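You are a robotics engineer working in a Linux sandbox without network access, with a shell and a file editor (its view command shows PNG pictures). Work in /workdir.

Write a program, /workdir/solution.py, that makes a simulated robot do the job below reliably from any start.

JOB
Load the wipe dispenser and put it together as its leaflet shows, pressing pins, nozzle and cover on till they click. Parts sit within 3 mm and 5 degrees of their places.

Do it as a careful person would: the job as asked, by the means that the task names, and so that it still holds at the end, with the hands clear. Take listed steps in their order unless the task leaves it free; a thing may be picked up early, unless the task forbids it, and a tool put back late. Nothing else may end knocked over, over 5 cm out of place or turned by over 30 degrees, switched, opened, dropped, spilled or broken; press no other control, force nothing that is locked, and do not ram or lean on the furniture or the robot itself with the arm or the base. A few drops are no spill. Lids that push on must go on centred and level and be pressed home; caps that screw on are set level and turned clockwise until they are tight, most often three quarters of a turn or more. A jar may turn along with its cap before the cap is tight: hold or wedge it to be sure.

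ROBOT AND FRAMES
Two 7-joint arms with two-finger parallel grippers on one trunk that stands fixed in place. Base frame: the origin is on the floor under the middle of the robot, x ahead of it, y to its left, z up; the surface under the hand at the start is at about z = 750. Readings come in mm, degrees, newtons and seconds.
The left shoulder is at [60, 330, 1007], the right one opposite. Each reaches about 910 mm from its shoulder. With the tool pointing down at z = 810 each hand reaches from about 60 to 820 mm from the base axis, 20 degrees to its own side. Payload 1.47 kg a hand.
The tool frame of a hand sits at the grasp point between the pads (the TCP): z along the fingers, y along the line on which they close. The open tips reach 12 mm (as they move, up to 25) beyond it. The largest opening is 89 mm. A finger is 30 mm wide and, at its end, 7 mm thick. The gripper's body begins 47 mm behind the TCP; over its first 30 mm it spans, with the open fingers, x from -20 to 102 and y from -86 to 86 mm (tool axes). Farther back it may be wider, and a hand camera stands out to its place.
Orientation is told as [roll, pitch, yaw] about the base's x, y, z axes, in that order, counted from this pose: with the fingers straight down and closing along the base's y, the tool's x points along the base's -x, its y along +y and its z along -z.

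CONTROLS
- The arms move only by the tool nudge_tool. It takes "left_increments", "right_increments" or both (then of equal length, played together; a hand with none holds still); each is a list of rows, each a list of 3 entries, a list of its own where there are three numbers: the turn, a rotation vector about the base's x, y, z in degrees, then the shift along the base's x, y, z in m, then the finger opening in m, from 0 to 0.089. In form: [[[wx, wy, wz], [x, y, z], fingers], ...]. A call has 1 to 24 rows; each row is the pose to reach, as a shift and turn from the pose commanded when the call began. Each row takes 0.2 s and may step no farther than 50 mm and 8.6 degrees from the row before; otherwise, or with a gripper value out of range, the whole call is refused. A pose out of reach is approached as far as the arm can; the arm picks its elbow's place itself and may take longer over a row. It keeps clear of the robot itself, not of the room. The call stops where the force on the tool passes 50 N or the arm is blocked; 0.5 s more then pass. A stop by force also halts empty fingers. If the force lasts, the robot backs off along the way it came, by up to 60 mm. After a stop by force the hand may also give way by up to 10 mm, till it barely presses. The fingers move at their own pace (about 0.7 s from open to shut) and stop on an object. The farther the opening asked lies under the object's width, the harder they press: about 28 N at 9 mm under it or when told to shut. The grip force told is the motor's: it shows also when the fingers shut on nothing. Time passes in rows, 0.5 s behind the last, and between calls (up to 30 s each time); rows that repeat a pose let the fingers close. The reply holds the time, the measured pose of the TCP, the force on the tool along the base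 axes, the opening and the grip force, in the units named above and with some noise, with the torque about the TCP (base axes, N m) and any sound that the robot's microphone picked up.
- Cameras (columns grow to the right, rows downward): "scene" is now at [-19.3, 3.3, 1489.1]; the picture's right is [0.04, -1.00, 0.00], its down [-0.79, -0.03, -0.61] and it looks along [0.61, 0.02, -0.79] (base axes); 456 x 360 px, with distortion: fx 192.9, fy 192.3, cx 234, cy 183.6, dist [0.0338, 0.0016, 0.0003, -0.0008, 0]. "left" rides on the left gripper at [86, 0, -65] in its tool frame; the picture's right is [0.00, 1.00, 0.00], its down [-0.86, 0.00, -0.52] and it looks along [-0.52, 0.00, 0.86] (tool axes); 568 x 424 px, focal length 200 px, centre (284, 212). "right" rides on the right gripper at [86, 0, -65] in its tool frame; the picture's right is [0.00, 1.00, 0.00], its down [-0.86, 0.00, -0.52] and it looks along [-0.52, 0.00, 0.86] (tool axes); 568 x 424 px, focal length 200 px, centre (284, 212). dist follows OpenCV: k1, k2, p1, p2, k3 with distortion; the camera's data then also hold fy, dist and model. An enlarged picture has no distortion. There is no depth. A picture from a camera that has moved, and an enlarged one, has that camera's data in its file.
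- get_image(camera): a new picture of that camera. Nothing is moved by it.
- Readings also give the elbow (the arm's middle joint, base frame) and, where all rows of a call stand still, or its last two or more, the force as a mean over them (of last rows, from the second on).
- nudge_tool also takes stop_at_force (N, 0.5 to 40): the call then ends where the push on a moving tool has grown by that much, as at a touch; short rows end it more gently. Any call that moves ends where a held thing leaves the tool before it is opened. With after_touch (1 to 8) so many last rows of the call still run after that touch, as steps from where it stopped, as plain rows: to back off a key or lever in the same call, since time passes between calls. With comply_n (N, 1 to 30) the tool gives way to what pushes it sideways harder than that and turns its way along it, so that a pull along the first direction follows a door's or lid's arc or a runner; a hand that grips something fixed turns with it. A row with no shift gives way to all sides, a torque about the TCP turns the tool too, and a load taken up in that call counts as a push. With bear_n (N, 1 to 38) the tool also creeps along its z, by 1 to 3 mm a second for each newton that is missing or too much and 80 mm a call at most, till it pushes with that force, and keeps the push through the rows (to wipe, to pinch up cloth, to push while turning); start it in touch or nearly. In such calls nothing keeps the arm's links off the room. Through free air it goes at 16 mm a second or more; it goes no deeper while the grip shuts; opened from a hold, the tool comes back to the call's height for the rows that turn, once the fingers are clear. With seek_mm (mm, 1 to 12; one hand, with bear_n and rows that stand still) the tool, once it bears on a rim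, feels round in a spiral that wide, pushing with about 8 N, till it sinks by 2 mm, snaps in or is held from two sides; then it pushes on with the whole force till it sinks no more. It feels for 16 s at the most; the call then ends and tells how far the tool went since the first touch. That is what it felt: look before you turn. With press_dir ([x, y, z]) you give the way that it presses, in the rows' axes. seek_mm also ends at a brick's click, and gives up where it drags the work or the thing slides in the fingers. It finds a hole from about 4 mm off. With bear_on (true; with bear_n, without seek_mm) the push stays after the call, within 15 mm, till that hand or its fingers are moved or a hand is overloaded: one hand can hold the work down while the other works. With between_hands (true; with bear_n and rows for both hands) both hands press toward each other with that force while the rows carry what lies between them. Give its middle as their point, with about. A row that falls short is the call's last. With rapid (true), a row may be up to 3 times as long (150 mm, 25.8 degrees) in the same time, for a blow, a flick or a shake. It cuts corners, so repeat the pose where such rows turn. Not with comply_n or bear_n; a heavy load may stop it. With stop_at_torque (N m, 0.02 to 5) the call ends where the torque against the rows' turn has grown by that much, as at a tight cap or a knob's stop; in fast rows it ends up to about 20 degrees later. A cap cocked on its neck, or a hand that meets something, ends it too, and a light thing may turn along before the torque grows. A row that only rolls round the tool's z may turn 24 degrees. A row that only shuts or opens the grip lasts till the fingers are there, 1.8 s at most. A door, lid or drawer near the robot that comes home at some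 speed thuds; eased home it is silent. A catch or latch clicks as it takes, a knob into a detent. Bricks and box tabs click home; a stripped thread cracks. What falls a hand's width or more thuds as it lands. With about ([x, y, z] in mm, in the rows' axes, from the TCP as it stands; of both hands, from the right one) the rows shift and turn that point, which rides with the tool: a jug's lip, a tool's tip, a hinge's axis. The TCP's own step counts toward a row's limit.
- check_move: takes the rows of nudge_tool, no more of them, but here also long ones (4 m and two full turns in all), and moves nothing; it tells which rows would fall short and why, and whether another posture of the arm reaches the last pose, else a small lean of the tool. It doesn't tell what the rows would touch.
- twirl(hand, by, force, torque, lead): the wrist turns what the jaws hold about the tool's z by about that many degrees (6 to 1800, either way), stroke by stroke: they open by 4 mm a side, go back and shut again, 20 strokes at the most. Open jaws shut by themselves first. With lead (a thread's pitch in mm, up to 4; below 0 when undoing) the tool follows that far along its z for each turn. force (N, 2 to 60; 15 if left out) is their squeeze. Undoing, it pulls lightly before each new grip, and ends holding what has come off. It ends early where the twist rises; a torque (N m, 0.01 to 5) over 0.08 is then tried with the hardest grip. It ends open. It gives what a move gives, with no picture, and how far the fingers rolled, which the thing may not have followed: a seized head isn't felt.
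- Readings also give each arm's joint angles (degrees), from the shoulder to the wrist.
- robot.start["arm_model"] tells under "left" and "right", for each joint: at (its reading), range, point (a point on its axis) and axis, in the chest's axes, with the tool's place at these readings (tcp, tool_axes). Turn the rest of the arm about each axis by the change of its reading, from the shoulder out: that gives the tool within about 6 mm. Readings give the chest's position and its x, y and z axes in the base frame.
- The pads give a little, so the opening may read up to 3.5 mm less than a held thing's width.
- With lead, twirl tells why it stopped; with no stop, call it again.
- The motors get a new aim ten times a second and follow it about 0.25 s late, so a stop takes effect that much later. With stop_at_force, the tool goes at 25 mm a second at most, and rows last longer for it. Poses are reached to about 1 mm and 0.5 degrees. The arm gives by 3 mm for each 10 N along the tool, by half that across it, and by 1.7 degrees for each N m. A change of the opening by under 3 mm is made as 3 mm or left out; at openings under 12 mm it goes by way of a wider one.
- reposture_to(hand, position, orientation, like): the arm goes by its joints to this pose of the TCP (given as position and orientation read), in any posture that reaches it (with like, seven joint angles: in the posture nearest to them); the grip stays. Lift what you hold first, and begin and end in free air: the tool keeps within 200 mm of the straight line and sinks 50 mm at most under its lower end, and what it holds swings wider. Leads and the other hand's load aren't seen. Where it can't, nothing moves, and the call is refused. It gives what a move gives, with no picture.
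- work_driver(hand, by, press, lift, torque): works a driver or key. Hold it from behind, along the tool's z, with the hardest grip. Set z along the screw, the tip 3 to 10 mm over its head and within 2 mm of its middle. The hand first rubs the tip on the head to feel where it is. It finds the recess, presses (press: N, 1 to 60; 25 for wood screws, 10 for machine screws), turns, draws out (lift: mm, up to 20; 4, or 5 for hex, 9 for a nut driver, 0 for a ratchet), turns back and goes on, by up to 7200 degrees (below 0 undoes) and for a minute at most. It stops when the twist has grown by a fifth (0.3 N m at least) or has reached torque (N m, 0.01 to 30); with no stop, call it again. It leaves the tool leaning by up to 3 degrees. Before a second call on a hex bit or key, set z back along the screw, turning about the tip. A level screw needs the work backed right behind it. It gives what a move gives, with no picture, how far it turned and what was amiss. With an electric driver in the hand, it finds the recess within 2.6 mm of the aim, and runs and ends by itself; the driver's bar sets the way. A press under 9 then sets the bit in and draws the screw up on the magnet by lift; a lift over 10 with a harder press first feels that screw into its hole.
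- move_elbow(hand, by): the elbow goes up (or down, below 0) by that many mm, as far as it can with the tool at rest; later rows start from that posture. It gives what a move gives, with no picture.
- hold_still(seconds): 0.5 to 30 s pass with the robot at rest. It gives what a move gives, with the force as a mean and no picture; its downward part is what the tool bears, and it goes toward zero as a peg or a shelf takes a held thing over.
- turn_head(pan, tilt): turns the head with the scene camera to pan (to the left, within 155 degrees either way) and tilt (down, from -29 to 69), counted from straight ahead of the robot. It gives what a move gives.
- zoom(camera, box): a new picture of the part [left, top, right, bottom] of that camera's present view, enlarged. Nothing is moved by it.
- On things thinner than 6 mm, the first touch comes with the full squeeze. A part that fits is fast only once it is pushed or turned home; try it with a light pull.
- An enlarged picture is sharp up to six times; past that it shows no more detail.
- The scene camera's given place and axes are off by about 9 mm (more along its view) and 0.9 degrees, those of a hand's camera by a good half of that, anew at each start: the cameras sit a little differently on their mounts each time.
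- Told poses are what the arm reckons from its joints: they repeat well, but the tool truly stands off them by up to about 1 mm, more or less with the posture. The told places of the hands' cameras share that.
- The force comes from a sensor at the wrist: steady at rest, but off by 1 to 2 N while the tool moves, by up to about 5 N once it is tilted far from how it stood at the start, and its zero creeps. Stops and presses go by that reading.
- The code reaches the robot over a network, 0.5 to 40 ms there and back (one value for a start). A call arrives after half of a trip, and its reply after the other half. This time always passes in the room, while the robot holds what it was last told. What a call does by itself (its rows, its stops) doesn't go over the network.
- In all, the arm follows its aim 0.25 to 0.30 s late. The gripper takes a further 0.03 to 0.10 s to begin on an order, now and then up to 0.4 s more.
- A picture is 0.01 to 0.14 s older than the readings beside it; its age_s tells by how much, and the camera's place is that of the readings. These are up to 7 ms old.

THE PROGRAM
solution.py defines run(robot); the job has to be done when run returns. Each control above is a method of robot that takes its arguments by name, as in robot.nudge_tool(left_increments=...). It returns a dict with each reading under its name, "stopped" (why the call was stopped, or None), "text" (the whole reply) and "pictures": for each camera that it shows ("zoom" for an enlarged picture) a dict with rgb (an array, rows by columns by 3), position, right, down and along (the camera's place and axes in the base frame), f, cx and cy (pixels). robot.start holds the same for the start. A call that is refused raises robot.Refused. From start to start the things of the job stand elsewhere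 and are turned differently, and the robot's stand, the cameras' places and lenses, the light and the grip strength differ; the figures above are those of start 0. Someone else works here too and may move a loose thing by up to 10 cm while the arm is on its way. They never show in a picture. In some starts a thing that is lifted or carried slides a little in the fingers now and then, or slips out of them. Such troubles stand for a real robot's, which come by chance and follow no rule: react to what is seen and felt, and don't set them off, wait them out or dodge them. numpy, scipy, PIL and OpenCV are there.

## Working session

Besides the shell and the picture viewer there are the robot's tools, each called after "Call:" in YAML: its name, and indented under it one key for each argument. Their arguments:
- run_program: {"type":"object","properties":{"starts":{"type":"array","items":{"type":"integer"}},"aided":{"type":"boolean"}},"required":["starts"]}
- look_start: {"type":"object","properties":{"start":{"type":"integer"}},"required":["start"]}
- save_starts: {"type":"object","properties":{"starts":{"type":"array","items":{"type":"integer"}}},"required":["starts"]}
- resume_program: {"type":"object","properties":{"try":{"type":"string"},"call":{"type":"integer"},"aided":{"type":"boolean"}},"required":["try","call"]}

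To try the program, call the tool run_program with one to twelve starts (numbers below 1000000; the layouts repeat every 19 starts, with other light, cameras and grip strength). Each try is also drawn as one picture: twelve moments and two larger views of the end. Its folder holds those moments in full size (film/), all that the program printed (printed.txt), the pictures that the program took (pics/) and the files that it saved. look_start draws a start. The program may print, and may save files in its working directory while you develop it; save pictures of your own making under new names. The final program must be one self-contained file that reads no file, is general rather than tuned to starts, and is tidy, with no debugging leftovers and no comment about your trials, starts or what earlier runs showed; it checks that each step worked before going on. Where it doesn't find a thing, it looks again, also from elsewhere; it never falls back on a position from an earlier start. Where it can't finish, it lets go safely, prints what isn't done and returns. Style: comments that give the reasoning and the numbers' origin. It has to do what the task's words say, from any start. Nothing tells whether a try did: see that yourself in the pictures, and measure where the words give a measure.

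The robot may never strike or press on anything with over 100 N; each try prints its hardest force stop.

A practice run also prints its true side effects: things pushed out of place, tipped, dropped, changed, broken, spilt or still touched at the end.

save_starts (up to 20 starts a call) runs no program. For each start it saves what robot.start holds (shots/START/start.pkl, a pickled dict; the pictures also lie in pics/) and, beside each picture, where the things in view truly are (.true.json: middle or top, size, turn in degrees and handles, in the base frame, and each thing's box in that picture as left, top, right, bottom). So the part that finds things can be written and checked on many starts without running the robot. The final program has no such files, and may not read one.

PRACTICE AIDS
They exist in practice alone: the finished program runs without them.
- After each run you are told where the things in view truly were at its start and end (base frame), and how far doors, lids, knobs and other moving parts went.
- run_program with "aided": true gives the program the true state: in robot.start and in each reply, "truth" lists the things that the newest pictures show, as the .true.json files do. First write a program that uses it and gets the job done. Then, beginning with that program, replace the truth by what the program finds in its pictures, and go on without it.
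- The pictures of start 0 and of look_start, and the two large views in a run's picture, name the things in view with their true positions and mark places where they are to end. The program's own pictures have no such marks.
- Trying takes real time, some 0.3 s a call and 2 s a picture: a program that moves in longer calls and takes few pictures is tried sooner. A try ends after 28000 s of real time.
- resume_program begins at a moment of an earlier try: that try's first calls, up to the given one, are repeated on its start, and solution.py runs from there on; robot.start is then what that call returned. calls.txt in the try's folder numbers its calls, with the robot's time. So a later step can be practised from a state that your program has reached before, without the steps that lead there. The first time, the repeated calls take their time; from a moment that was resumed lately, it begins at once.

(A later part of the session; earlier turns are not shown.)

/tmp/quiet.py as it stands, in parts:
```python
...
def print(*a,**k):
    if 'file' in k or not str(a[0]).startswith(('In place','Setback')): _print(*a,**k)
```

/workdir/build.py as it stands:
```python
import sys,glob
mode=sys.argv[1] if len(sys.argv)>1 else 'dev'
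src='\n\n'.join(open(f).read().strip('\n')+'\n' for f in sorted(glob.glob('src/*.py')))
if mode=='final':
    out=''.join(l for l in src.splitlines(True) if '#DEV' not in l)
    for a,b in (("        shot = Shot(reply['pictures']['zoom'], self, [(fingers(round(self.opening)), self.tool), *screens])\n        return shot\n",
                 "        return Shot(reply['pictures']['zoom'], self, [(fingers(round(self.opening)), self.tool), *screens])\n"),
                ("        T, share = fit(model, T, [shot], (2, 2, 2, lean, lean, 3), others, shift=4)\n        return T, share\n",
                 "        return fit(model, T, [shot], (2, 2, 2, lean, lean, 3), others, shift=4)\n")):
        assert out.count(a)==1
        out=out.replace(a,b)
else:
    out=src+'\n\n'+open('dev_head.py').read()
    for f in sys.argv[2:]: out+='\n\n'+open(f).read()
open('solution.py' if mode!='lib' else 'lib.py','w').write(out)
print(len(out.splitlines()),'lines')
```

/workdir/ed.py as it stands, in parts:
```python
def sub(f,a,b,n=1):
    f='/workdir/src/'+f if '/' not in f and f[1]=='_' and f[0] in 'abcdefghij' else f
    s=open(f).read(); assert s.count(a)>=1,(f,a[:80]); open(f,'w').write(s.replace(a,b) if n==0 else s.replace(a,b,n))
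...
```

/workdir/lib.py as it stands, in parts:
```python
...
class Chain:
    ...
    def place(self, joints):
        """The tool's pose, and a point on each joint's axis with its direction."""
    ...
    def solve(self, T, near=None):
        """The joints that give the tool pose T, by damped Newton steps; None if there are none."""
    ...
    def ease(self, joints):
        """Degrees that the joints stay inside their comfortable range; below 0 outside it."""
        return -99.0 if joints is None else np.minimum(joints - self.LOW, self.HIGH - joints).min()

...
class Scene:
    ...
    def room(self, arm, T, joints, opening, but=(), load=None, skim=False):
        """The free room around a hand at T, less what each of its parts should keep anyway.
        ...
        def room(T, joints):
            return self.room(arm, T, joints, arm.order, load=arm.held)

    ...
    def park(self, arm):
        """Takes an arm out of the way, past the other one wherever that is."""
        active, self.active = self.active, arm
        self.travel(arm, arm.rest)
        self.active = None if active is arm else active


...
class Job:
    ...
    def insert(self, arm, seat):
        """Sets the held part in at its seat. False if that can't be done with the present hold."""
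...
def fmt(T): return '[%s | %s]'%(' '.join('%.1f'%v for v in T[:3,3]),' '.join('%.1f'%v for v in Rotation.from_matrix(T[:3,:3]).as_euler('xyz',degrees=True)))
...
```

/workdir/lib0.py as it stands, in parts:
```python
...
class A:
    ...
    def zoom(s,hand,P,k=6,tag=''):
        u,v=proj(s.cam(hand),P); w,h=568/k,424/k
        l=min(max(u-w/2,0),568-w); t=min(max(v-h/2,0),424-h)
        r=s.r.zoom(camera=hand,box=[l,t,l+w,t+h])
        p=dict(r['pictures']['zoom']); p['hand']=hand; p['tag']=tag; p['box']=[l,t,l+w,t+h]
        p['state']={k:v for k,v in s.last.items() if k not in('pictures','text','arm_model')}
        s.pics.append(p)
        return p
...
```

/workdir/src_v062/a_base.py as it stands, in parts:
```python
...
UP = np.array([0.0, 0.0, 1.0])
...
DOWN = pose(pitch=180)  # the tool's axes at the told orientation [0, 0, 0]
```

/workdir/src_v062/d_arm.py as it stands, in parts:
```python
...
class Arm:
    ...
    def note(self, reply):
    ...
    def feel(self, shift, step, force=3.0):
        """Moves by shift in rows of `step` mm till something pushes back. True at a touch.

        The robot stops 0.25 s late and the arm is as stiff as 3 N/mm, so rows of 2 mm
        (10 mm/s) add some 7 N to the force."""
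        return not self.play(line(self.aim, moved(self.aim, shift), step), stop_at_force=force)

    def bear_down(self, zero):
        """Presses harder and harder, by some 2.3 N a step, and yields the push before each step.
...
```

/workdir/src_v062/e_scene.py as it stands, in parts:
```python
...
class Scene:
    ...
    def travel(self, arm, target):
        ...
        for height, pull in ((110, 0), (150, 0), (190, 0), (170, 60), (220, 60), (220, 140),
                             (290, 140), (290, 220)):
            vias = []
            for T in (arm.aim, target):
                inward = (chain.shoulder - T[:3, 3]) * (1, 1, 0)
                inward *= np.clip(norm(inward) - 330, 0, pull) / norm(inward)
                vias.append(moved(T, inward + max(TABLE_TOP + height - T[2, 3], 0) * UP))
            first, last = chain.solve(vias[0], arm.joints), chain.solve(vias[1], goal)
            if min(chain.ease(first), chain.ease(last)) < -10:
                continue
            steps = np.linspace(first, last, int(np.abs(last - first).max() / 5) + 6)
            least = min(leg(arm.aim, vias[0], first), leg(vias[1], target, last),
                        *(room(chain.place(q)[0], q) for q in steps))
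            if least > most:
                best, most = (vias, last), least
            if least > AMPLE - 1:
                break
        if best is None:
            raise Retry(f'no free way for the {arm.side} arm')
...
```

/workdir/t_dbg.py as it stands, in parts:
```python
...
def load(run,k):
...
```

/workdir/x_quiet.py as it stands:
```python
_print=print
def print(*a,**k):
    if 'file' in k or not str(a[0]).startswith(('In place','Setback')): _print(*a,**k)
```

```bash
cd /workdir && python3 build.py lib >/dev/null && cat > /tmp/t209.py <<'E'
import sys; sys.path.insert(0,'/workdir')
import pickle, numpy as np, glob
from lib import *
for d in sorted(glob.glob('/workdir/shots/*'),key=lambda s:int(s.split('/')[-1])):
    st=pickle.load(open(d+'/start.pkl','rb'))
    print(d.split('/')[-1],*[(s[0],np.round(st[s+'_position']).astype(int).tolist(),np.round(st[s+'_orientation']).astype(int).tolist(),np.round(st[s+'_joint angles']).astype(int).tolist()) for s in ('left','right')])
print(st['arm_model']['right']['range'])
E
python3 /tmp/t209.py
```

```text
0 ('l', [378, 104, 1130], [0, 0, 0], [50, -16, -12, 106, -3, 90, -141]) ('r', [354, -165, 1126], [0, 0, 0], [65, -30, -25, 115, -12, 92, -138])
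1 ('l', [379, 96, 1096], [0, 0, 0], [50, -16, -12, 112, -3, 84, -141]) ('r', [432, -302, 1038], [0, 0, 0], [64, -33, -47, 125, -24, 80, -154])
2 ('l', [460, 53, 1003], [0, 0, 0], [28, 2, 7, 109, 0, 69, -145]) ('r', [468, -388, 1082], [0, 0, 0], [-61, -19, 44, 111, 13, 83, 160])
3 ('l', [387, 58, 1084], [0, 0, 0], [34, -10, 5, 109, 1, 82, -141]) ('r', [352, -300, 1132], [0, 0, 0], [74, -50, -36, 118, -28, 105, -139])
4 ('l', [496, 86, 1052], [0, 0, 0], [14, 4, 16, 98, -1, 78, -150]) ('r', [373, -275, 1081], [0, 0, 0], [72, -47, -40, 125, -28, 94, -139])
5 ('l', [417, 201, 1087], [0, 0, 0], [53, -22, -26, 116, -10, 84, -151]) ('r', [432, -166, 1027], [0, 0, 0], [83, -23, -50, 121, -18, 76, -140])
6 ('l', [460, 56, 1003], [0, 0, 0], [29, 2, 6, 109, 0, 69, -145]) ('r', [401, -313, 1054], [0, 0, 0], [61, -40, -42, 127, -25, 86, -152])
7 ('l', [387, 60, 1092], [0, 0, 0], [35, -11, 4, 108, 1, 83, -141]) ('r', [436, -318, 1045], [0, 0, 0], [63, -33, -48, 123, -24, 82, -156])
8 ('l', [390, 42, 1086], [0, 0, 0], [33, -8, 7, 106, 1, 82, -140]) ('r', [409, -343, 1054], [0, 0, 0], [-61, -38, 43, 126, 25, 85, 153])
9 ('l', [442, 139, 1055], [0, 0, 0], [72, -14, -41, 113, -9, 78, -146]) ('r', [415, -205, 1080], [0, 0, 0], [80, -32, -45, 117, -22, 86, -139])
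10 ('l', [492, 14, 1077], [0, 0, 0], [19, 12, 20, 85, -4, 84, -141]) ('r', [448, -459, 1052], [0, 0, 0], [-83, -26, 53, 116, 20, 80, 144])
11 ('l', [440, 143, 1062], [0, 0, 0], [82, -17, -48, 113, -13, 80, -142]) ('r', [347, -181, 1100], [0, 0, 0], [62, -34, -24, 122, -13, 89, -138])
12 ('l', [434, 162, 1064], [0, 0, 0], [40, -14, -14, 115, -3, 78, -153]) ('r', [400, -231, 1046], [0, 0, 0], [77, -38, -45, 126, -26, 84, -138])
13 ('l', [386, 64, 1052], [0, 0, 0], [33, -11, 5, 115, 1, 76, -142]) ('r', [382, -261, 1091], [0, 0, 0], [74, -43, -40, 122, -27, 94, -139])
14 ('l', [386, 68, 1108], [0, 0, 0], [38, -11, 1, 106, 0, 85, -141]) ('r', [378, -267, 1072], [0, 0, 0], [73, -46, -41, 126, -28, 92, -139])
15 ('l', [384, 75, 1056], [0, 0, 0], [47, -13, -8, 116, -2, 77, -140]) ('r', [375, -271, 1089], [0, 0, 0], [73, -46, -40, 123, -27, 94, -139])
16 ('l', [374, 117, 1130], [0, 0, 0], [52, -18, -14, 108, -4, 90, -141]) ('r', [358, -158, 1102], [0, 0, 0], [64, -29, -25, 119, -12, 88, -138])
17 ('l', [442, 136, 1035], [0, 0, 0], [75, -14, -43, 116, -10, 74, -145]) ('r', [417, -199, 1068], [0, 0, 0], [81, -31, -46, 119, -22, 84, -139])
18 ('l', [453, 95, 1033], [0, 0, 0], [29, -4, 2, 111, 0, 73, -149]) ('r', [367, -281, 1103], [0, 0, 0], [74, -48, -39, 122, -28, 98, -139])
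209 ('l', [385, 74, 1064], [0, 0, 0], [47, -13, -8, 114, -2, 78, -140]) ('r', [432, -250, 1059], [0, 0, 0], [90, -44, -55, 119, -35, 91, -135])
[[-175.0, 175.0], [-116.0, 118.0], [-175.0, 175.0], [-3.0, 181.0], [-175.0, 175.0], [-95.0, 178.0], [-175.0, 175.0]]
```

```bash
cd /workdir && cat > /tmp/t209b.py <<'E'
import sys; sys.path.insert(0,'/workdir')
import pickle, numpy as np, glob
from lib import *
st=pickle.load(open('/workdir/shots/209/start.pkl','rb'))
class R: start=st; Refused=KeyError
job=Job(R); l,r=job.arms
l.joints=l.rest_joints
sc=job.scene; sc.active=r
print(r.joints, r.chain.ease(r.joints))
first=r.chain.solve(r.aim,r.joints); print(first,r.chain.ease(first))
print([round(sc.room(r,r.chain.place(q)[0],q,89),1) for q in np.linspace(first,r.rest_joints,12)])
E
python3 /tmp/t209b.py; ls runs/063_start211/pics | grep png | tr '\n' ' '; echo; sed -n 255,345p runs/063_start211/calls.txt | tr '\n' ';'
```

```text
[  90.4  -44.3  -54.6  118.6  -34.7   90.7 -135.3] -10.400000000000006
[  90.4  -44.3  -54.6  118.6  -34.7   90.7 -135.3] -10.400000000000006
[15.0, 15.0, 15.0, 15.0, 15.0, 15.0, 15.0, 15.0, 15.0, 15.0, 15.0, 15.0]
000_left.png 000_right.png 000_scene.png 009_zoom.png 010_zoom.png 014_zoom.png 017_zoom.png 021_zoom.png 024_zoom.png 028_zoom.png 031_zoom.png 038_zoom.png 041_zoom.png 045_zoom.png 048_zoom.png 052_zoom.png 055_zoom.png 059_zoom.png 060_zoom.png 061_zoom.png 063_zoom.png 071_zoom.png 072_zoom.png 073_zoom.png 074_zoom.png 075_zoom.png 077_zoom.png 082_zoom.png 083_zoom.png 087_zoom.png 090_zoom.png 093_zoom.png 102_zoom.png 103_zoom.png 105_zoom.png 113_zoom.png 116_zoom.png 119_zoom.png 128_zoom.png 129_zoom.png 131_zoom.png 138_zoom.png 141_zoom.png 144_zoom.png 153_zoom.png 154_zoom.png 156_zoom.png 162_zoom.png 167_zoom.png 169_zoom.png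 178_zoom.png 179_zoom.png 181_zoom.png 187_zoom.png 192_zoom.png 194_zoom.png 202_zoom.png 203_zoom.png 205_zoom.png 206_zoom.png 216_zoom.png 219_zoom.png 222_zoom.png 229_zoom.png 230_zoom.png 232_zoom.png 233_zoom.png 240_zoom.png 241_zoom.png 243_zoom.png 244_zoom.png 253_zoom.png 258_zoom.png 260_zoom.png 269_zoom.png 270_zoom.png 272_zoom.png 277_zoom.png 278_zoom.png 281_zoom.png 283_zoom.png 292_zoom.png 293_zoom.png 295_zoom.png 296_zoom.png 310_zoom.png 311_zoom.png 312_zoom.png 313_zoom.png 318_zoom.png 321_zoom.png 329_zoom.png 330_zoom.png 332_zoom.png 333_zoom.png 346_zoom.png 349_zoom.png 350_zoom.png 353_zoom.png 354_zoom.png 357_zoom.png 358_zoom.png 365_zoom.png 366_zoom.png 367_zoom.png 368_zoom.png 369_zoom.png 370_zoom.png 373_zoom.png 376_zoom.png 379_zoom.png 383_zoom.png 386_zoom.png 388_zoom.png 396_zoom.png 397_zoom.png 403_zoom.png 404_zoom.png 409_zoom.png 410_zoom.png 412_zoom.png 413_zoom.png 419_zoom.png 422_zoom.png 423_zoom.png 427_zoom.png 428_zoom.png 431_zoom.png 432_zoom.png 436_zoom.png 437_zoom.png 438_zoom.png 439_zoom.png 443_zoom.png 449_zoom.png 450_zoom.png 451_zoom.png 452_zoom.png 456_zoom.png 461_zoom.png 462_zoom.png 463_zoom.png 464_zoom.png 468_zoom.png 474_zoom.png 475_zoom.png 476_zoom.png 477_zoom.png 481_zoom.png 486_zoom.png 487_zoom.png 488_zoom.png 489_zoom.png 493_zoom.png 499_zoom.png 500_zoom.png 501_zoom.png 502_zoom.png 506_zoom.png 511_zoom.png 512_zoom.png 513_zoom.png 514_zoom.png 518_zoom.png 524_zoom.png 525_zoom.png 526_zoom.png 527_zoom.png 531_zoom.png 536_zoom.png 537_zoom.png 538_zoom.png 539_zoom.png 543_zoom.png 
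255 398.3 s zoom;256 398.4 s zoom;257 399.8 s nudge_tool;258 399.8 s zoom;259 399.8 s zoom;260 401.1 s nudge_tool;261 402.6 s nudge_tool;262 404.3 s nudge_tool;263 405.4 s nudge_tool;264 406.5 s nudge_tool;265 407.6 s nudge_tool;266 408.8 s nudge_tool;267 410.1 s nudge_tool;268 411.8 s nudge_tool;269 413.5 s nudge_tool;270 417.8 s reposture_to;271 419.1 s nudge_tool;272 419.1 s zoom;273 419.2 s zoom;274 419.2 s zoom;275 419.4 s zoom;276 426.6 s reposture_to;277 427.7 s nudge_tool;278 431.3 s reposture_to;279 433.8 s nudge_tool;280 433.8 s zoom;281 435.3 s nudge_tool;282 435.3 s zoom;283 436.5 s nudge_tool;284 438.4 s nudge_tool;285 440.1 s nudge_tool;286 441.9 s nudge_tool;287 444.3 s nudge_tool;288 447.0 s reposture_to;289 448.3 s nudge_tool;290 448.3 s zoom;291 448.6 s zoom;292 450.3 s nudge_tool;293 450.3 s zoom;294 450.6 s zoom;295 452.1 s nudge_tool;296 453.9 s nudge_tool;297 455.0 s nudge_tool;298 456.1 s nudge_tool;299 457.2 s nudge_tool;300 458.4 s nudge_tool;301 459.5 s nudge_tool;302 460.6 s nudge_tool;303 461.5 s nudge_tool;304 463.3 s nudge_tool;305 465.2 s nudge_tool;306 465.2 s zoom;307 469.9 s reposture_to;308 471.0 s nudge_tool;309 471.0 s zoom;310 471.5 s zoom;311 474.4 s reposture_to;312 475.5 s nudge_tool;313 475.5 s zoom;314 476.0 s zoom;315 479.6 s reposture_to;316 480.7 s nudge_tool;317 480.7 s zoom;318 481.2 s zoom;319 482.0 s nudge_tool;320 484.1 s reposture_to;321 485.3 s nudge_tool;322 490.4 s reposture_to;323 491.5 s nudge_tool;324 491.6 s zoom;325 491.6 s zoom;326 491.6 s zoom;327 491.7 s zoom;328 493.2 s zoom;329 496.5 s zoom;330 499.8 s reposture_to;331 501.0 s nudge_tool;332 501.0 s zoom;333 503.4 s reposture_to;334 504.5 s nudge_tool;335 504.5 s zoom;336 506.3 s reposture_to;337 507.4 s nudge_tool;338 507.4 s zoom;339 518.1 s reposture_to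;340 519.2 s nudge_tool;341 519.2 s zoom;342 522.6 s reposture_to;343 524.1 s nudge_tool;344 524.1 s zoom;345 525.6 s nudge_tool;
```

```bash
cd /workdir && cat > /tmp/mont.py <<'E'
import sys,cv2,numpy as np
run=sys.argv[1]; cols=int(sys.argv[2]); sc=float(sys.argv[3]); ims=[]
for n in sys.argv[4].split(','):
    im=cv2.imread(f'/workdir/runs/{run}/pics/{int(n):03d}_zoom.png'); im=cv2.resize(im,(int(568*sc),int(424*sc)),interpolation=cv2.INTER_AREA)
    cv2.putText(im,n,(4,18),0,0.6,(0,255,255),2); ims.append(im)
while len(ims)%cols: ims.append(ims[0]*0)
cv2.imwrite('/workdir/pics/m1.png',np.vstack([np.hstack(ims[i:i+cols]) for i in range(0,len(ims),cols)]))
E
python3 /tmp/mont.py 063_start211 4 0.66 270,277,278,293,296,310,311,312,313,330,332,333,346,349,353,357; sed -n 215,256p runs/063_start211/calls.txt | tr '\n' ';'
```

```text
215 347.5 s nudge_tool;216 349.0 s nudge_tool;217 351.0 s nudge_tool;218 351.0 s zoom;219 354.9 s reposture_to;220 356.0 s nudge_tool;221 357.8 s reposture_to;222 359.3 s nudge_tool;223 359.3 s zoom;224 360.8 s nudge_tool;225 360.8 s zoom;226 362.1 s nudge_tool;227 364.0 s nudge_tool;228 365.7 s nudge_tool;229 367.5 s nudge_tool;230 368.9 s nudge_tool;231 370.3 s reposture_to;232 371.4 s nudge_tool;233 371.4 s zoom;234 371.5 s zoom;235 373.3 s nudge_tool;236 373.3 s zoom;237 374.4 s nudge_tool;238 376.5 s nudge_tool;239 378.1 s nudge_tool;240 380.0 s nudge_tool;241 380.0 s zoom;242 380.1 s zoom;243 383.6 s reposture_to;244 384.9 s nudge_tool;245 384.9 s zoom;246 386.4 s nudge_tool;247 386.4 s zoom;248 387.6 s nudge_tool;249 389.5 s nudge_tool;250 391.3 s nudge_tool;251 393.0 s nudge_tool;252 394.2 s nudge_tool;253 397.2 s reposture_to;254 398.3 s nudge_tool;255 398.3 s zoom;256 398.4 s zoom;
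```

View /workdir/pics/m1.png

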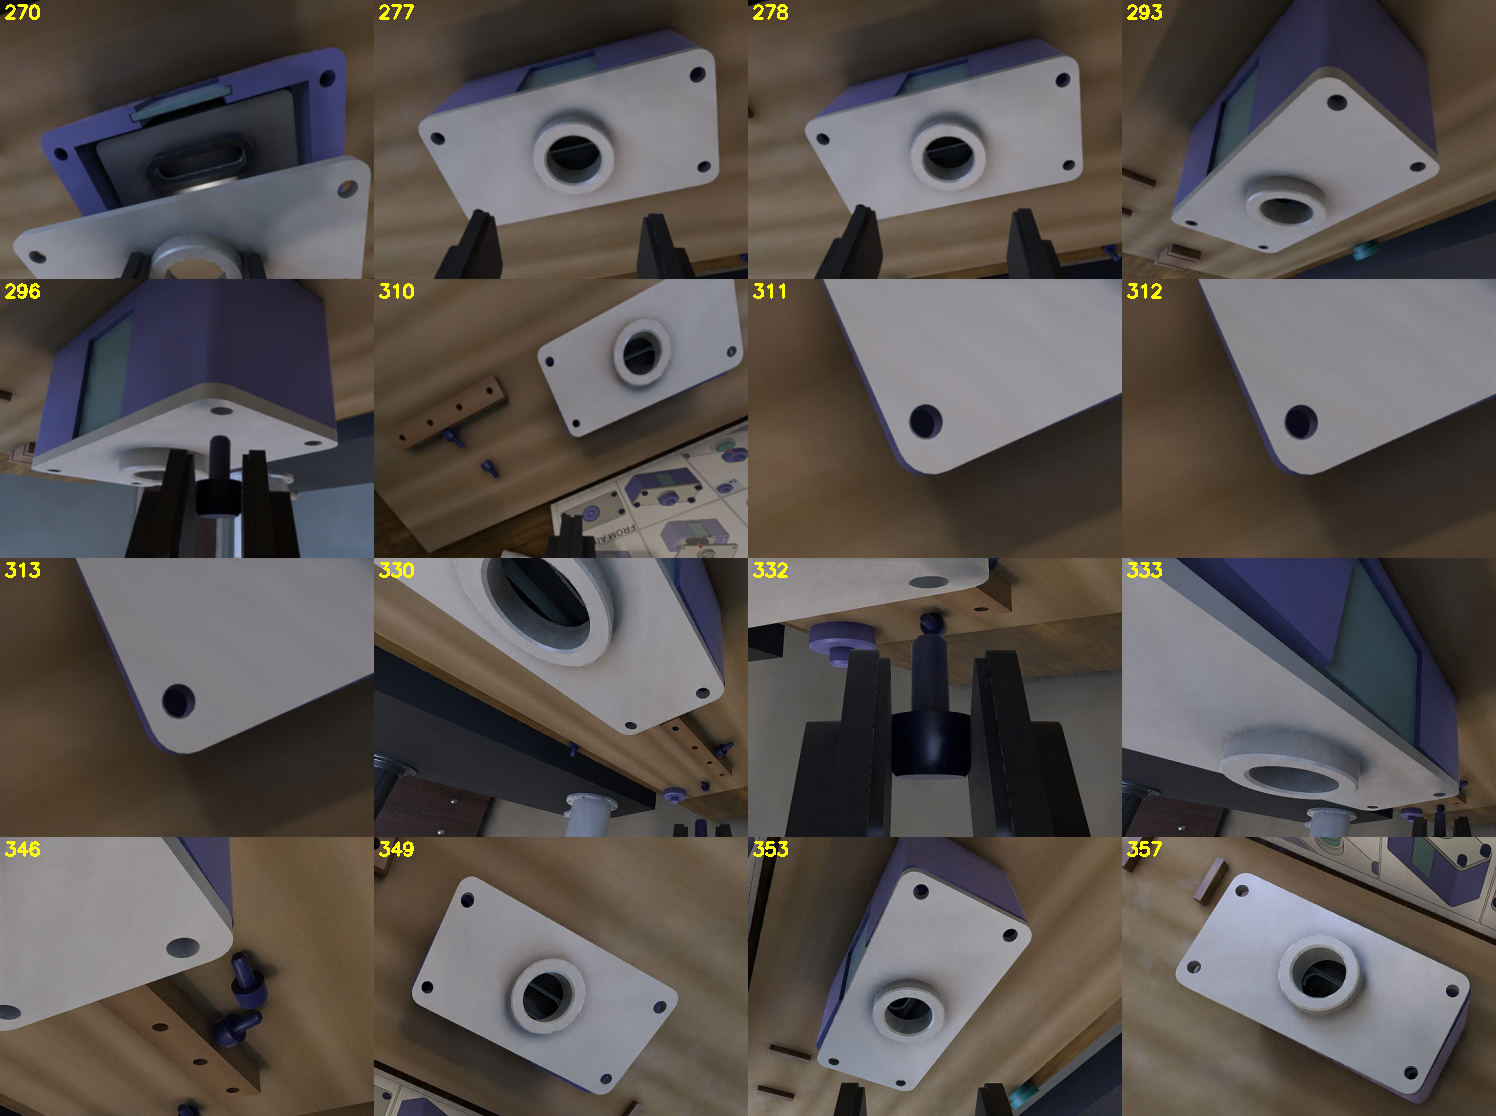

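```bash
cd /workdir && python3 - <<'E'
from ed import *
sub('src/e_scene.py',"""            if min(chain.ease(first), chain.ease(last)) < -10:
                continue
""","""            # An arm that stands outside its easy range already must still be able to leave.
            if min(chain.ease(first) - min(chain.ease(arm.joints), 0), chain.ease(last)) < -10:
                continue
""")
E
python3 build.py dev x_run.py x_quiet.py
```

```text
2298 lines
```

Call:
run_program:
  starts: [211,209]

```text
start 211: the program ran to its end; ended at 946 s after 624 calls; force stops 0; side effects: none; picture: runs/065_start211/film.png
truly, at the start (base frame, mm): moisture pad middle [560.0, 225.0, 775.0], turned -90.0 degrees; wipe refill middle [451.0, 231.0, 770.0], turned -70.0 degrees; wipe refill middle [308.0, 251.0, 770.0], turned -98.0 degrees; weight plate middle [365.0, -206.0, 769.0], turned 8.0 degrees; side window middle [455.0, 376.0, 792.0], turned 0.0 degrees; side window middle [455.0, 336.0, 792.0], turned 0.0 degrees; dispenser lid middle [579.0, -267.0, 773.0], turned -117.0 degrees; corner pin middle [286.0, -129.0, 763.0], turned -95.0 degrees; corner pin middle [397.0, -327.0, 770.0], turned -10.0 degrees; corner pin middle [483.0, -377.0, 770.0], turned -4.0 degrees; corner pin middle [479.0, -229.0, 770.0], turned -71.0 degrees; nozzle middle [286.0, 138.0, 765.0], turned -81.0 degrees; nozzle cover middle [319.0, -340.0, 775.0], turned -61.0 degrees; dispenser case middle [500.0, 10.0, 798.0], turned -90.0 degrees; dispenser parts board middle [455.0, 10.0, 764.0], turned -90.0 degrees; wet wipes pack middle [776.0, -479.0, 768.0]
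truly, at the end (base frame, mm): moisture pad middle [502.0, 10.0, 779.0], turned 90.0 degrees; wipe refill middle [502.0, 9.0, 792.0], turned 90.0 degrees; wipe refill middle [501.0, 10.0, 808.0], turned -90.0 degrees; weight plate middle [501.0, 10.0, 823.0], turned 90.0 degrees; side window middle [464.0, 10.0, 804.0], turned -90.0 degrees; side window middle [537.0, 10.0, 804.0], turned -90.0 degrees; dispenser lid middle [501.0, 10.0, 839.0], turned -90.0 degrees; corner pin middle [472.0, 85.0, 837.0], turned 82.0 degrees; corner pin middle [472.0, -65.0, 838.0], turned 41.0 degrees; corner pin middle [530.0, -65.0, 838.0], turned -34.0 degrees; corner pin middle [530.0, 85.0, 837.0], turned 63.0 degrees; nozzle middle [501.0, 10.0, 851.0], turned -15.0 degrees; nozzle cover middle [501.0, 10.0, 863.0], turned -90.0 degrees; dispenser case middle [501.0, 10.0, 798.0], turned -90.0 degrees
truly, parts that move: navy bottle lid turns from 0 (shut) to 150 (open) degrees: -0 at the start, -0 to -0 on the way, -0 at the end
DONE

start 209: the program ran to its end; ended at 824 s after 566 calls; force stops 0; side effects: none; picture: runs/065_start209/film.png
truly, at the start (base frame, mm): moisture pad middle [660.0, 225.0, 775.0], turned -90.0 degrees; wipe refill middle [567.0, 189.0, 770.0], turned 68.0 degrees; wipe refill middle [461.0, 248.0, 770.0], turned 91.0 degrees; weight plate middle [447.0, 62.0, 769.0], turned -80.0 degrees; side window middle [555.0, 376.0, 792.0], turned 0.0 degrees; side window middle [555.0, 336.0, 792.0], turned 0.0 degrees; dispenser lid middle [665.0, -280.0, 773.0], turned 127.0 degrees; corner pin middle [585.0, -122.0, 770.0], turned 21.0 degrees; corner pin middle [492.0, -208.0, 770.0], turned -105.0 degrees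; corner pin middle [460.0, -155.0, 770.0], turned 113.0 degrees; corner pin middle [485.0, -95.0, 770.0], turned 27.0 degrees; nozzle middle [398.0, -121.0, 770.0], turned 172.0 degrees; nozzle cover middle [488.0, -286.0, 775.0], turned -179.0 degrees; dispenser case middle [600.0, 10.0, 798.0], turned -90.0 degrees; dispenser parts board middle [555.0, 10.0, 764.0], turned -90.0 degrees
truly, at the end (base frame, mm): moisture pad middle [601.0, 10.0, 779.0], turned -90.0 degrees; wipe refill middle [601.0, 10.0, 792.0], turned 90.0 degrees; wipe refill middle [600.0, 11.0, 808.0], turned 90.0 degrees; weight plate middle [600.0, 10.0, 823.0], turned -90.0 degrees; side window middle [637.0, 10.0, 804.0], turned -90.0 degrees; side window middle [564.0, 10.0, 804.0], turned -90.0 degrees; dispenser lid middle [600.0, 10.0, 839.0], turned -90.0 degrees; corner pin middle [571.0, 85.0, 837.0], turned 78.0 degrees; corner pin middle [629.0, 85.0, 838.0], turned 77.0 degrees; corner pin middle [630.0, -65.0, 837.0], turned -66.0 degrees; corner pin middle [572.0, -65.0, 838.0], turned -160.0 degrees; nozzle middle [600.0, 10.0, 851.0], turned -115.0 degrees; nozzle cover middle [600.0, 10.0, 863.0], turned 122.0 degrees
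truly, parts that move: navy bottle lid turns from 0 (shut) to 150 (open) degrees: -0 at the start, -0 to -0 on the way, -0 at the end
DONE
```

Call:
save_starts:
  starts: [1000,1001,1002,1003,1004,1005,1006,1007,1008,1009,1010,1011,1012,1013,1014,1015,1016,1017,1018,1019]

```text
shots/1000: start.pkl, pics/000_scene.true.json, pics/000_right.true.json, pics/000_left.true.json
shots/1001: start.pkl, pics/000_scene.true.json, pics/000_right.true.json, pics/000_left.true.json
shots/1002: start.pkl, pics/000_scene.true.json, pics/000_right.true.json, pics/000_left.true.json
shots/1003: start.pkl, pics/000_scene.true.json, pics/000_right.true.json, pics/000_left.true.json
shots/1004: start.pkl, pics/000_scene.true.json, pics/000_right.true.json, pics/000_left.true.json
shots/1005: start.pkl, pics/000_scene.true.json, pics/000_right.true.json, pics/000_left.true.json
shots/1006: start.pkl, pics/000_scene.true.json, pics/000_right.true.json, pics/000_left.true.json
shots/1007: start.pkl, pics/000_scene.true.json, pics/000_right.true.json, pics/000_left.true.json
shots/1008: start.pkl, pics/000_scene.true.json, pics/000_right.true.json, pics/000_left.true.json
shots/1009: start.pkl, pics/000_scene.true.json, pics/000_right.true.json, pics/000_left.true.json
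shots/1010: start.pkl, pics/000_scene.true.json, pics/000_right.true.json, pics/000_left.true.json
shots/1011: start.pkl, pics/000_scene.true.json, pics/000_right.true.json, pics/000_left.true.json
shots/1012: start.pkl, pics/000_scene.true.json, pics/000_right.true.json, pics/000_left.true.json
shots/1013: start.pkl, pics/000_scene.true.json, pics/000_right.true.json, pics/000_left.true.json
shots/1014: start.pkl, pics/000_scene.true.json, pics/000_right.true.json, pics/000_left.true.json
shots/1015: start.pkl, pics/000_scene.true.json, pics/000_right.true.json, pics/000_left.true.json
shots/1016: start.pkl, pics/000_scene.true.json, pics/000_right.true.json, pics/000_left.true.json
shots/1017: start.pkl, pics/000_scene.true.json, pics/000_right.true.json, pics/000_left.true.json
shots/1018: start.pkl, pics/000_scene.true.json, pics/000_right.true.json, pics/000_left.true.json
shots/1019: start.pkl, pics/000_scene.true.json, pics/000_right.true.json, pics/000_left.true.json
```

Call:
save_starts:
  starts: [1020,1021,1022,1023,1024,1025,1026,1027,1028,1029,1030,1031,1032,1033,1034,1035,1036,1037,1038,1039]

```text
shots/1020: start.pkl, pics/000_scene.true.json, pics/000_right.true.json, pics/000_left.true.json
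shots/1021: start.pkl, pics/000_scene.true.json, pics/000_right.true.json, pics/000_left.true.json
shots/1022: start.pkl, pics/000_scene.true.json, pics/000_right.true.json, pics/000_left.true.json
shots/1023: start.pkl, pics/000_scene.true.json, pics/000_right.true.json, pics/000_left.true.json
shots/1024: start.pkl, pics/000_scene.true.json, pics/000_right.true.json, pics/000_left.true.json
shots/1025: start.pkl, pics/000_scene.true.json, pics/000_right.true.json, pics/000_left.true.json
shots/1026: start.pkl, pics/000_scene.true.json, pics/000_right.true.json, pics/000_left.true.json
shots/1027: start.pkl, pics/000_scene.true.json, pics/000_right.true.json, pics/000_left.true.json
shots/1028: start.pkl, pics/000_scene.true.json, pics/000_right.true.json, pics/000_left.true.json
shots/1029: start.pkl, pics/000_scene.true.json, pics/000_right.true.json, pics/000_left.true.json
shots/1030: start.pkl, pics/000_scene.true.json, pics/000_right.true.json, pics/000_left.true.json
shots/1031: start.pkl, pics/000_scene.true.json, pics/000_right.true.json, pics/000_left.true.json
shots/1032: start.pkl, pics/000_scene.true.json, pics/000_right.true.json, pics/000_left.true.json
shots/1033: start.pkl, pics/000_scene.true.json, pics/000_right.true.json, pics/000_left.true.json
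shots/1034: start.pkl, pics/000_scene.true.json, pics/000_right.true.json, pics/000_left.true.json
shots/1035: start.pkl, pics/000_scene.true.json, pics/000_right.true.json, pics/000_left.true.json
shots/1036: start.pkl, pics/000_scene.true.json, pics/000_right.true.json, pics/000_left.true.json
shots/1037: start.pkl, pics/000_scene.true.json, pics/000_right.true.json, pics/000_left.true.json
shots/1038: start.pkl, pics/000_scene.true.json, pics/000_right.true.json, pics/000_left.true.json
shots/1039: start.pkl, pics/000_scene.true.json, pics/000_right.true.json, pics/000_left.true.json
```

```bash
cd /workdir && cat > /tmp/tpark.py <<'E'
import sys; sys.path.insert(0,'/workdir')
import pickle, numpy as np, glob
from lib import *
import lib
lib.log=lambda *a:None
for d in sorted(glob.glob('/workdir/shots/*'),key=lambda s:int(s.split('/')[-1])):
    st=pickle.load(open(d+'/start.pkl','rb'))
    class R: start=st; Refused=KeyError
    job=Job(R); out=[]
    for a in job.arms:
        def swing(T,q,a=a): a.aim=a.tool=T; a.joints=q; out.append('swing')
        def glide(T,step=0,a=a): a.joints=a.chain.solve(T,a.joints); a.aim=a.tool=T
        a.swing,a.glide=swing,glide
    e=[round(a.chain.ease(a.joints)) for a in job.arms]
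    try:
        for a in job.arms: job.scene.park(a)
        if min(e)<-2 or len(out)<2: print(d.split('/')[-1],e,out,[np.round(st[s+'_joint angles']).astype(int).tolist() for s in ('left','right')])
    except Retry as r: print(d.split('/')[-1],e,'FAIL',r,[np.round(st[s+'_joint angles']).astype(int).tolist() for s in ('left','right')])
E
python3 build.py lib; OMP_NUM_THREADS=1 python3 /tmp/tpark.py; sed -n 250,272p runs/063_start211/calls.txt; ls runs/063_start211/pics/*.json | sed -n 70,90p | xargs -n1 basename | tr '\n' ' '; for n in 293 296 310; do cat runs/063_start211/pics/${n}_zoom.json; echo; done
```

```text
2252 lines
5 [7, -3] ['swing', 'swing'] [[53, -22, -26, 116, -10, 84, -151], [83, -23, -50, 121, -18, 76, -140]]
209 [18, -10] ['swing', 'swing'] [[47, -13, -8, 114, -2, 78, -140], [90, -44, -55, 119, -35, 91, -135]]
1031 [8, -6] ['swing', 'swing'] [[72, -21, -41, 117, -14, 80, -144], [86, -23, -51, 115, -18, 80, -140]]
250 391.3 s nudge_tool
251 393.0 s nudge_tool
252 394.2 s nudge_tool
253 397.2 s reposture_to
254 398.3 s nudge_tool
255 398.3 s zoom
256 398.4 s zoom
257 399.8 s nudge_tool
258 399.8 s zoom
259 399.8 s zoom
260 401.1 s nudge_tool
261 402.6 s nudge_tool
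262 404.3 s nudge_tool
263 405.4 s nudge_tool
264 406.5 s nudge_tool
265 407.6 s nudge_tool
266 408.8 s nudge_tool
267 410.1 s nudge_tool
268 411.8 s nudge_tool
269 413.5 s nudge_tool
270 417.8 s reposture_to
271 419.1 s nudge_tool
272 419.1 s zoom
243_zoom.json 244_zoom.json 253_zoom.json 258_zoom.json 260_zoom.json 269_zoom.json 270_zoom.json 272_zoom.json 277_zoom.json 278_zoom.json 281_zoom.json 283_zoom.json 292_zoom.json 293_zoom.json 295_zoom.json 296_zoom.json 310_zoom.json 311_zoom.json 312_zoom.json 313_zoom.json 318_zoom.json {"position": [597.3, -132.6, 946.7], "right": [-0.707, -0.7072, 0.0016], "down": [-0.267, 0.269, 0.9254], "along": [-0.6549, 0.6538, -0.379], "f": 504.2, "cx": 347.1, "cy": 391.7, "age_s": 0.028}
{"position": [620.7, -155.9, 887.4], "right": [-0.7074, -0.7068, 0.0014], "down": [-0.2672, 0.2693, 0.9253], "along": [-0.6544, 0.6541, -0.3793], "f": 598.7, "cx": 360.9, "cy": 185.3, "age_s": 0.03}
{"position": [528.6, -68.3, 1041.4], "right": [0.4227, 0.9063, 0.0001], "down": [0.8568, -0.3997, 0.3257], "along": [0.2952, -0.1375, -0.9455], "f": 301.4, "cx": 316.4, "cy": 319.9, "age_s": 0.029}
```

```bash
cd /workdir && cat tr.sh t_mv.py; grep -n "STATE" runs/065_start211/log.txt | tr '\n' ' '; grep -n "def lower" -A32 src/i_job.py
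```

```text
#!/bin/bash
# tr.sh RUN from to : compact trace
f=$(ls -d /workdir/runs/$1*/log.txt | tail -1)
awk -v a=$2 -v b=$3 '$1+0>=a && $1+0<=b' $f | sed -E 's/      \. / /; s/\{.stop_at_force.: /f/; s/\((right|left) hand\)//; s/the force on the tool changed.*measured one/touch/; s/the force on the tool changed.*$/touch/; s/; the commanded pose.*one//; s/stopped in row/stop/; s/ +/ /g' | { if [ -z "$Q" ]; then sed -E 's/ q \[[^]]*\]//'; else cat; fi; } | cut -c1-${W:-150}
import glob,re,sys,numpy as np
rows=[]
for f in sorted(glob.glob('runs/%s*/log.txt'%(sys.argv[1] if len(sys.argv)>1 else '0[345]'))):
    L=open(f).read().split('\n'); last=None; pend=None; state=None
    for l in L:
        m=re.match(r'\s*(\d+) STATE (\d+)',l)
        if m: state=int(m[2])
        m=re.match(r'\s*(\d+)\s+\. ([lr]) .*?\[\S+ \S+ \S+ \| (\S+) (\S+) (\S+)\].*?F \[([^]]*)\]',l)
        if m: tool=(m[2],round(float(m[4])),round(float(m[5]))); F=np.array(m[6].split(),float)
        m=re.match(r'\s*(\d+) track \[(\S+) (\S+) (\S+) \| \S+ \S+ (\S+)\] (\S+)',l)
        if m and float(m[6])>0.75:
            p=np.array([float(m[i]) for i in (2,3,5)])
            if pend: rows.append((*pend,*(p-last))); pend=None
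            last=p
        m=re.match(r'\s*(\d+) stuck (\S+) (\S+)',l)
        if m and last is not None: pend=(f.split('/')[1],int(m[1]),state,tool,float(m[2]),float(m[3]))
for r in sorted(rows,key=lambda r:(r[2] or 0,r[3])):
    if r[4]<7.3 and (r[2] in (7,8)) or abs(r[8])>0.6: print(r[0][2:],r[2],r[3],np.round(r[4:],1))
36:  46 STATE -1 72:  62 STATE 0 99:  84 STATE 1 126: 106 STATE 2 152: 127 STATE 3 180: 150 STATE 4 209: 174 STATE 5 239: 198 STATE 6 268: 222 STATE 7 358: 281 STATE 8 466: 356 STATE 9 572: 425 STATE 10 727: 550 STATE 11 772: 583 STATE 12 825: 621 STATE 13 250:    def lower(self, arm, home, short, rim, enough):
251-        """Lowers the held part by touch; returns how far it then is over its seat.
252-
253-        home is the tool's height with the part in its seat. Under the rim, rubbing may end
254-        a move early, so it goes on with a little more force."""
255-        arm.clicks, zero, shape = 0, arm.force, arm.held.shape
256-        for force in (3, 5, 8):
257-            try:
258-                arm.feel((home + (short or -3.5) - arm.tool[2, 3]) * UP, 2, force)
259-            except Slipped:
260-                if arm.tool[2, 3] - home > enough:
261-                    raise
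262-                return arm.tool[2, 3] - home
263-            height = arm.tool[2, 3] - home
264-            log('lowered', arm.held.shape.name, bool(arm.stopped), height, arm.force)  #DEV
265-            if height < (enough if shape is PIN else short + 2.5) or (force > 3 and height > rim - 2):
266-                break
267-        # A pin that merely stands in its hole may topple out. It takes 6 to 10 N to make it stick.
268-        if shape is PIN and height < enough:
269-            for push in arm.bear_down(zero):
270-                if push > 13 or arm.tool[2, 3] - home < short + 0.7:
271-                    break
272-            height = arm.tool[2, 3] - home
273-            log('stuck', height, push)  #DEV
274-            # It is let go under a last 2.5 N: the slightest pull on a pin that sticks can throw the lid.
275-            arm.play([raised(arm.tool, (arm.aim[2, 3] - arm.tool[2, 3]) * 2.5 / max(push, 2.5))] * 2)
276-        return height
277-
278-    def lose(self, part):
279-        """Forgets where a part is; it will be looked for where it was last."""
280-        self.eyes.doubt(part)
281-        self.placed = None
282-
```

```bash
cd /workdir && cat > x_211.py <<'E'
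def run(robot):
    first=pickle.load(open('/workdir/runs/065_start211/state00.pkl','rb'))['start']
    class R: start=first; Refused=robot.Refused
    job=Job(R); now=robot.hold_still(seconds=0.5)
    for a in job.arms: a.robot=robot; a.note(now); a.aim=a.tool
    arm=min(job.arms,key=lambda a:a.opening); arm.order=0
    _print(arm.side,fmt(arm.tool@DOWN),arm.opening,arm.force)
    def pic():
        r=robot.zoom(camera=arm.side,box=[170,150,400,322])
        t=[(x['name'][:10],x.get('middle')) for x in r.get('truth',[]) if 'lid' in x['name'] or 'case' in x['name'] or ('pin' in x['name'] and x['middle'][2]>800)]
        _print('   ',t)
    zero=arm.force; home=arm.tool[2,3]-20
    pic()
    if not ALREADY:
        arm.feel((home+8.5-arm.tool[2,3])*UP,2,3)
    _print('felt',fmt(arm.tool@DOWN),arm.force-zero,arm.stopped and arm.stopped[:60]); pic()
    k=0
    for push in arm.bear_down(zero*(not ALREADY)):
        _print('push',fmt(arm.tool@DOWN),(arm.force-zero).round(1),arm.opening,arm.stopped and arm.stopped[:60]); 
        if k: pic()
        k+=1
        if push>13 or arm.stopped or k>8: break
ALREADY=False
E
python3 build.py dev x_211.py; python3 -c "
import json;d=json.load(open('shots/209/pics/000_right.true.json'));print(str(d)[:400])"
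```

```text
2277 lines
{'time_s': 0.0, 'things': [{'name': 'moisture pad', 'centre': [660.0, 225.0, 775.0], 'size': [127.0, 57.0, 10.0], 'yaw': -90.0, 'tilt': 0, 'foot_top_z': [770.0, 780.0], 'box': [455, 241, 523, 262]}, {'name': 'wipe refill', 'centre': [567.0, 189.0, 770.0], 'size': [124.0, 56.0, 16.0], 'yaw': 68.0, 'tilt': 0, 'foot_top_z': [762.0, 778.0], 'box': [456, 194, 528, 237]}, {'name': 'wipe refill', 'centre
```

Call:
resume_program:
  try: "063_start211"
  call: 261
  aided: true

```text
start 211: the program crashed; ended at 404 s after 1 calls; force stops 0; side effects: wd pin2 is still touched; picture: runs/068_start211/film.png
truly, at the start (base frame, mm): moisture pad middle [560.0, 225.0, 775.0], turned -90.0 degrees; wipe refill middle [451.0, 231.0, 770.0], turned -70.0 degrees; wipe refill middle [308.0, 251.0, 770.0], turned -98.0 degrees; weight plate middle [365.0, -206.0, 769.0], turned 8.0 degrees; side window middle [455.0, 376.0, 792.0], turned 0.0 degrees; side window middle [455.0, 336.0, 792.0], turned 0.0 degrees; dispenser lid middle [579.0, -267.0, 773.0], turned -117.0 degrees; corner pin middle [286.0, -129.0, 763.0], turned -95.0 degrees; corner pin middle [397.0, -327.0, 770.0], turned -10.0 degrees; corner pin middle [483.0, -377.0, 770.0], turned -4.0 degrees; corner pin middle [479.0, -229.0, 770.0], turned -71.0 degrees; nozzle middle [286.0, 138.0, 765.0], turned -81.0 degrees; nozzle cover middle [319.0, -340.0, 775.0], turned -61.0 degrees; dispenser case middle [500.0, 10.0, 798.0], turned -90.0 degrees; dispenser parts board middle [455.0, 10.0, 764.0], turned -90.0 degrees; wet wipes pack middle [776.0, -479.0, 768.0]
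truly, at the end (base frame, mm): moisture pad middle [501.0, 9.0, 779.0], turned 90.0 degrees; wipe refill middle [501.0, 9.0, 792.0], turned 90.0 degrees; wipe refill middle [500.0, 9.0, 808.0], turned 90.0 degrees; weight plate middle [500.0, 10.0, 823.0], turned 90.0 degrees; side window middle [464.0, 10.0, 804.0], turned -90.0 degrees; side window middle [537.0, 10.0, 804.0], turned -90.0 degrees; dispenser lid middle [500.0, 10.0, 839.0], turned -90.0 degrees; corner pin middle [286.0, -129.0, 763.0], turned -95.0 degrees; corner pin middle [397.0, -327.0, 770.0], turned -10.0 degrees; corner pin middle [530.0, -65.0, 858.0], turned -34.0 degrees; corner pin middle [479.0, -229.0, 770.0], turned -71.0 degrees; nozzle middle [286.0, 138.0, 765.0], turned -80.0 degrees; nozzle cover middle [319.0, -340.0, 775.0], turned -61.0 degrees; dispenser case middle [500.0, 10.0, 798.0], turned -90.0 degrees; dispenser parts board middle [455.0, 10.0, 764.0], turned -90.0 degrees; dispenser leaflet middle [721.0, 50.0, 883.0], turned -90.0 degrees
truly, parts that move: navy bottle lid turns from 0 (shut) to 150 (open) degrees: -0 at the start, -0 to -0 on the way, -0 at the end
Traceback (most recent call last):
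  File "solution.py", line 2261, in run
    _print(arm.side,fmt(arm.tool@DOWN),arm.opening,arm.force)
    ^^^^^^
NameError: name '_print' is not defined. Did you mean: 'print'?
```

```bash
cd /workdir && sed -i "s/_print/print/g; s/x.get('middle'))/x['centre'],x['yaw'],x['tilt'])/; s/x\['middle'\]/x['centre']/" x_211.py && python3 build.py dev x_211.py
```

```text
2277 lines
```

Call:
resume_program:
  try: "063_start211"
  call: 261
  aided: true

```text
start 211: the program ran to its end; ended at 414 s after 20 calls; force stops 0; side effects: wd pin2 is still touched; picture: runs/069_start211/film.png
truly, at the start (base frame, mm): moisture pad middle [560.0, 225.0, 775.0], turned -90.0 degrees; wipe refill middle [451.0, 231.0, 770.0], turned -70.0 degrees; wipe refill middle [308.0, 251.0, 770.0], turned -98.0 degrees; weight plate middle [365.0, -206.0, 769.0], turned 8.0 degrees; side window middle [455.0, 376.0, 792.0], turned 0.0 degrees; side window middle [455.0, 336.0, 792.0], turned 0.0 degrees; dispenser lid middle [579.0, -267.0, 773.0], turned -117.0 degrees; corner pin middle [286.0, -129.0, 763.0], turned -95.0 degrees; corner pin middle [397.0, -327.0, 770.0], turned -10.0 degrees; corner pin middle [483.0, -377.0, 770.0], turned -4.0 degrees; corner pin middle [479.0, -229.0, 770.0], turned -71.0 degrees; nozzle middle [286.0, 138.0, 765.0], turned -81.0 degrees; nozzle cover middle [319.0, -340.0, 775.0], turned -61.0 degrees; dispenser case middle [500.0, 10.0, 798.0], turned -90.0 degrees; dispenser parts board middle [455.0, 10.0, 764.0], turned -90.0 degrees; wet wipes pack middle [776.0, -479.0, 768.0]
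truly, at the end (base frame, mm): weight plate middle [500.0, 10.0, 823.0], turned 90.0 degrees; side window middle [464.0, 10.0, 804.0], turned -90.0 degrees; side window middle [537.0, 10.0, 804.0], turned -90.0 degrees; dispenser lid middle [500.0, 10.0, 839.0], turned -90.0 degrees; corner pin middle [286.0, -129.0, 763.0], turned -95.0 degrees; corner pin middle [397.0, -327.0, 770.0], turned -10.0 degrees; corner pin middle [530.0, -65.0, 858.0], turned -34.0 degrees; nozzle middle [286.0, 138.0, 765.0], turned -80.0 degrees; nozzle cover middle [319.0, -340.0, 775.0], turned -61.0 degrees; dispenser case middle [500.0, 10.0, 798.0], turned -90.0 degrees; dispenser parts board middle [455.0, 10.0, 764.0], turned -90.0 degrees; dispenser leaflet middle [721.0, 50.0, 883.0], turned -90.0 degrees; wet wipe middle [728.0, -236.0, 759.0], its own corners [[740.0, -217.0, 756.0], [775.0, -195.0, 753.0], [680.0, -283.0, 772.0], [688.0, -295.0, 750.0]], 27% lying open; navy bottle middle [845.0, -316.0, 834.0], turned -86.0 degrees
left [349.9 349.9 1040.4 | -0.2 -0.1 -90.0] 13.9 [-0.36 -0.11  0.09]
    [('dispenser ', [500.0, 10.0, 839.0], -90.0, 0), ('corner pin', [530.0, -65.0, 858.0], -34.0, 0), ('dispenser ', [500.0, 10.0, 798.0], -90.0, 0)]
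felt [350.1 350.1 1029.1 | -0.2 -0.1 -90.0] [0.26 0.01 0.11] None
    [('dispenser ', [500.0, 10.0, 839.0], -90.0, 0), ('corner pin', [530.0, -65.0, 858.0], -34.0, 0), ('dispenser ', [500.0, 10.0, 798.0], -90.0, 0)]
push [350.1 350.1 1029.1 | -0.2 -0.1 -90.0] [0.3 0.  0.1] 0.0 None
push [350.2 350.1 1027.2 | -0.2 -0.1 -90.0] [0.1 0.1 0.1] 0.0 None
    [('dispenser ', [500.0, 10.0, 839.0], -90.0, 0), ('corner pin', [530.0, -65.0, 858.0], -34.0, 0), ('dispenser ', [500.0, 10.0, 798.0], -90.0, 0)]
push [350.2 350.2 1025.0 | -0.2 -0.1 -90.0] [ 0.  -0.2 -0.2] 0.0 None
    [('dispenser ', [500.0, 10.0, 839.0], -90.0, 0), ('corner pin', [530.0, -65.0, 858.0], -34.0, 0), ('dispenser ', [500.0, 10.0, 798.0], -90.0, 0)]
push [350.1 350.0 1023.1 | -0.2 -0.1 -90.0] [ 0.4 -0.   0.1] 0.0 None
    [('dispenser ', [500.0, 10.0, 839.0], -90.0, 0), ('corner pin', [530.0, -65.0, 858.0], -34.0, 0), ('dispenser ', [500.0, 10.0, 798.0], -90.0, 0)]
push [350.1 350.1 1021.0 | -0.2 -0.1 -90.0] [ 0.3  0.2 -0.1] 0.0 None
    [('dispenser ', [500.0, 10.0, 839.0], -90.0, 0), ('corner pin', [530.0, -65.0, 858.0], -34.0, 0), ('dispenser ', [500.0, 10.0, 798.0], -90.0, 0)]
push [350.1 349.9 1019.1 | -0.2 -0.1 -90.0] [0.1 0.  0.3] 0.0 None
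    [('dispenser ', [500.0, 10.0, 839.0], -90.0, 0), ('corner pin', [530.0, -65.0, 858.0], -34.0, 0), ('dispenser ', [500.0, 10.0, 798.0], -90.0, 0)]
push [350.2 350.2 1016.9 | -0.2 -0.1 -90.0] [0.2 0.1 0.3] 0.0 None
    [('dispenser ', [500.0, 10.0, 839.0], -90.0, 0), ('corner pin', [530.0, -65.0, 858.0], -34.0, 0), ('dispenser ', [500.0, 10.0, 798.0], -90.0, 0)]
push [350.1 350.2 1015.1 | -0.2 -0.1 -90.0] [0.2 0.3 0.1] 0.0 None
    [('dispenser ', [500.0, 10.0, 839.0], -90.0, 0), ('corner pin', [530.0, -65.0, 858.0], -34.0, 0), ('dispenser ', [500.0, 10.0, 798.0], -90.0, 0)]
push [350.0 350.1 1012.8 | -0.2 -0.1 -90.0] [0.1 0.2 0.2] 0.0 None
    [('dispenser ', [500.0, 10.0, 839.0], -90.0, 0), ('corner pin', [530.0, -65.0, 858.0], -34.0, 0), ('dispenser ', [500.0, 10.0, 798.0], -90.0, 0)]
```

```bash
cd /workdir && sed -i "s/arm=min(job.arms,key=lambda a:a.opening)/arm=min(job.arms,key=lambda a:a.tool[2,3])/" x_211.py && python3 build.py dev x_211.py
```

```text
2277 lines
```

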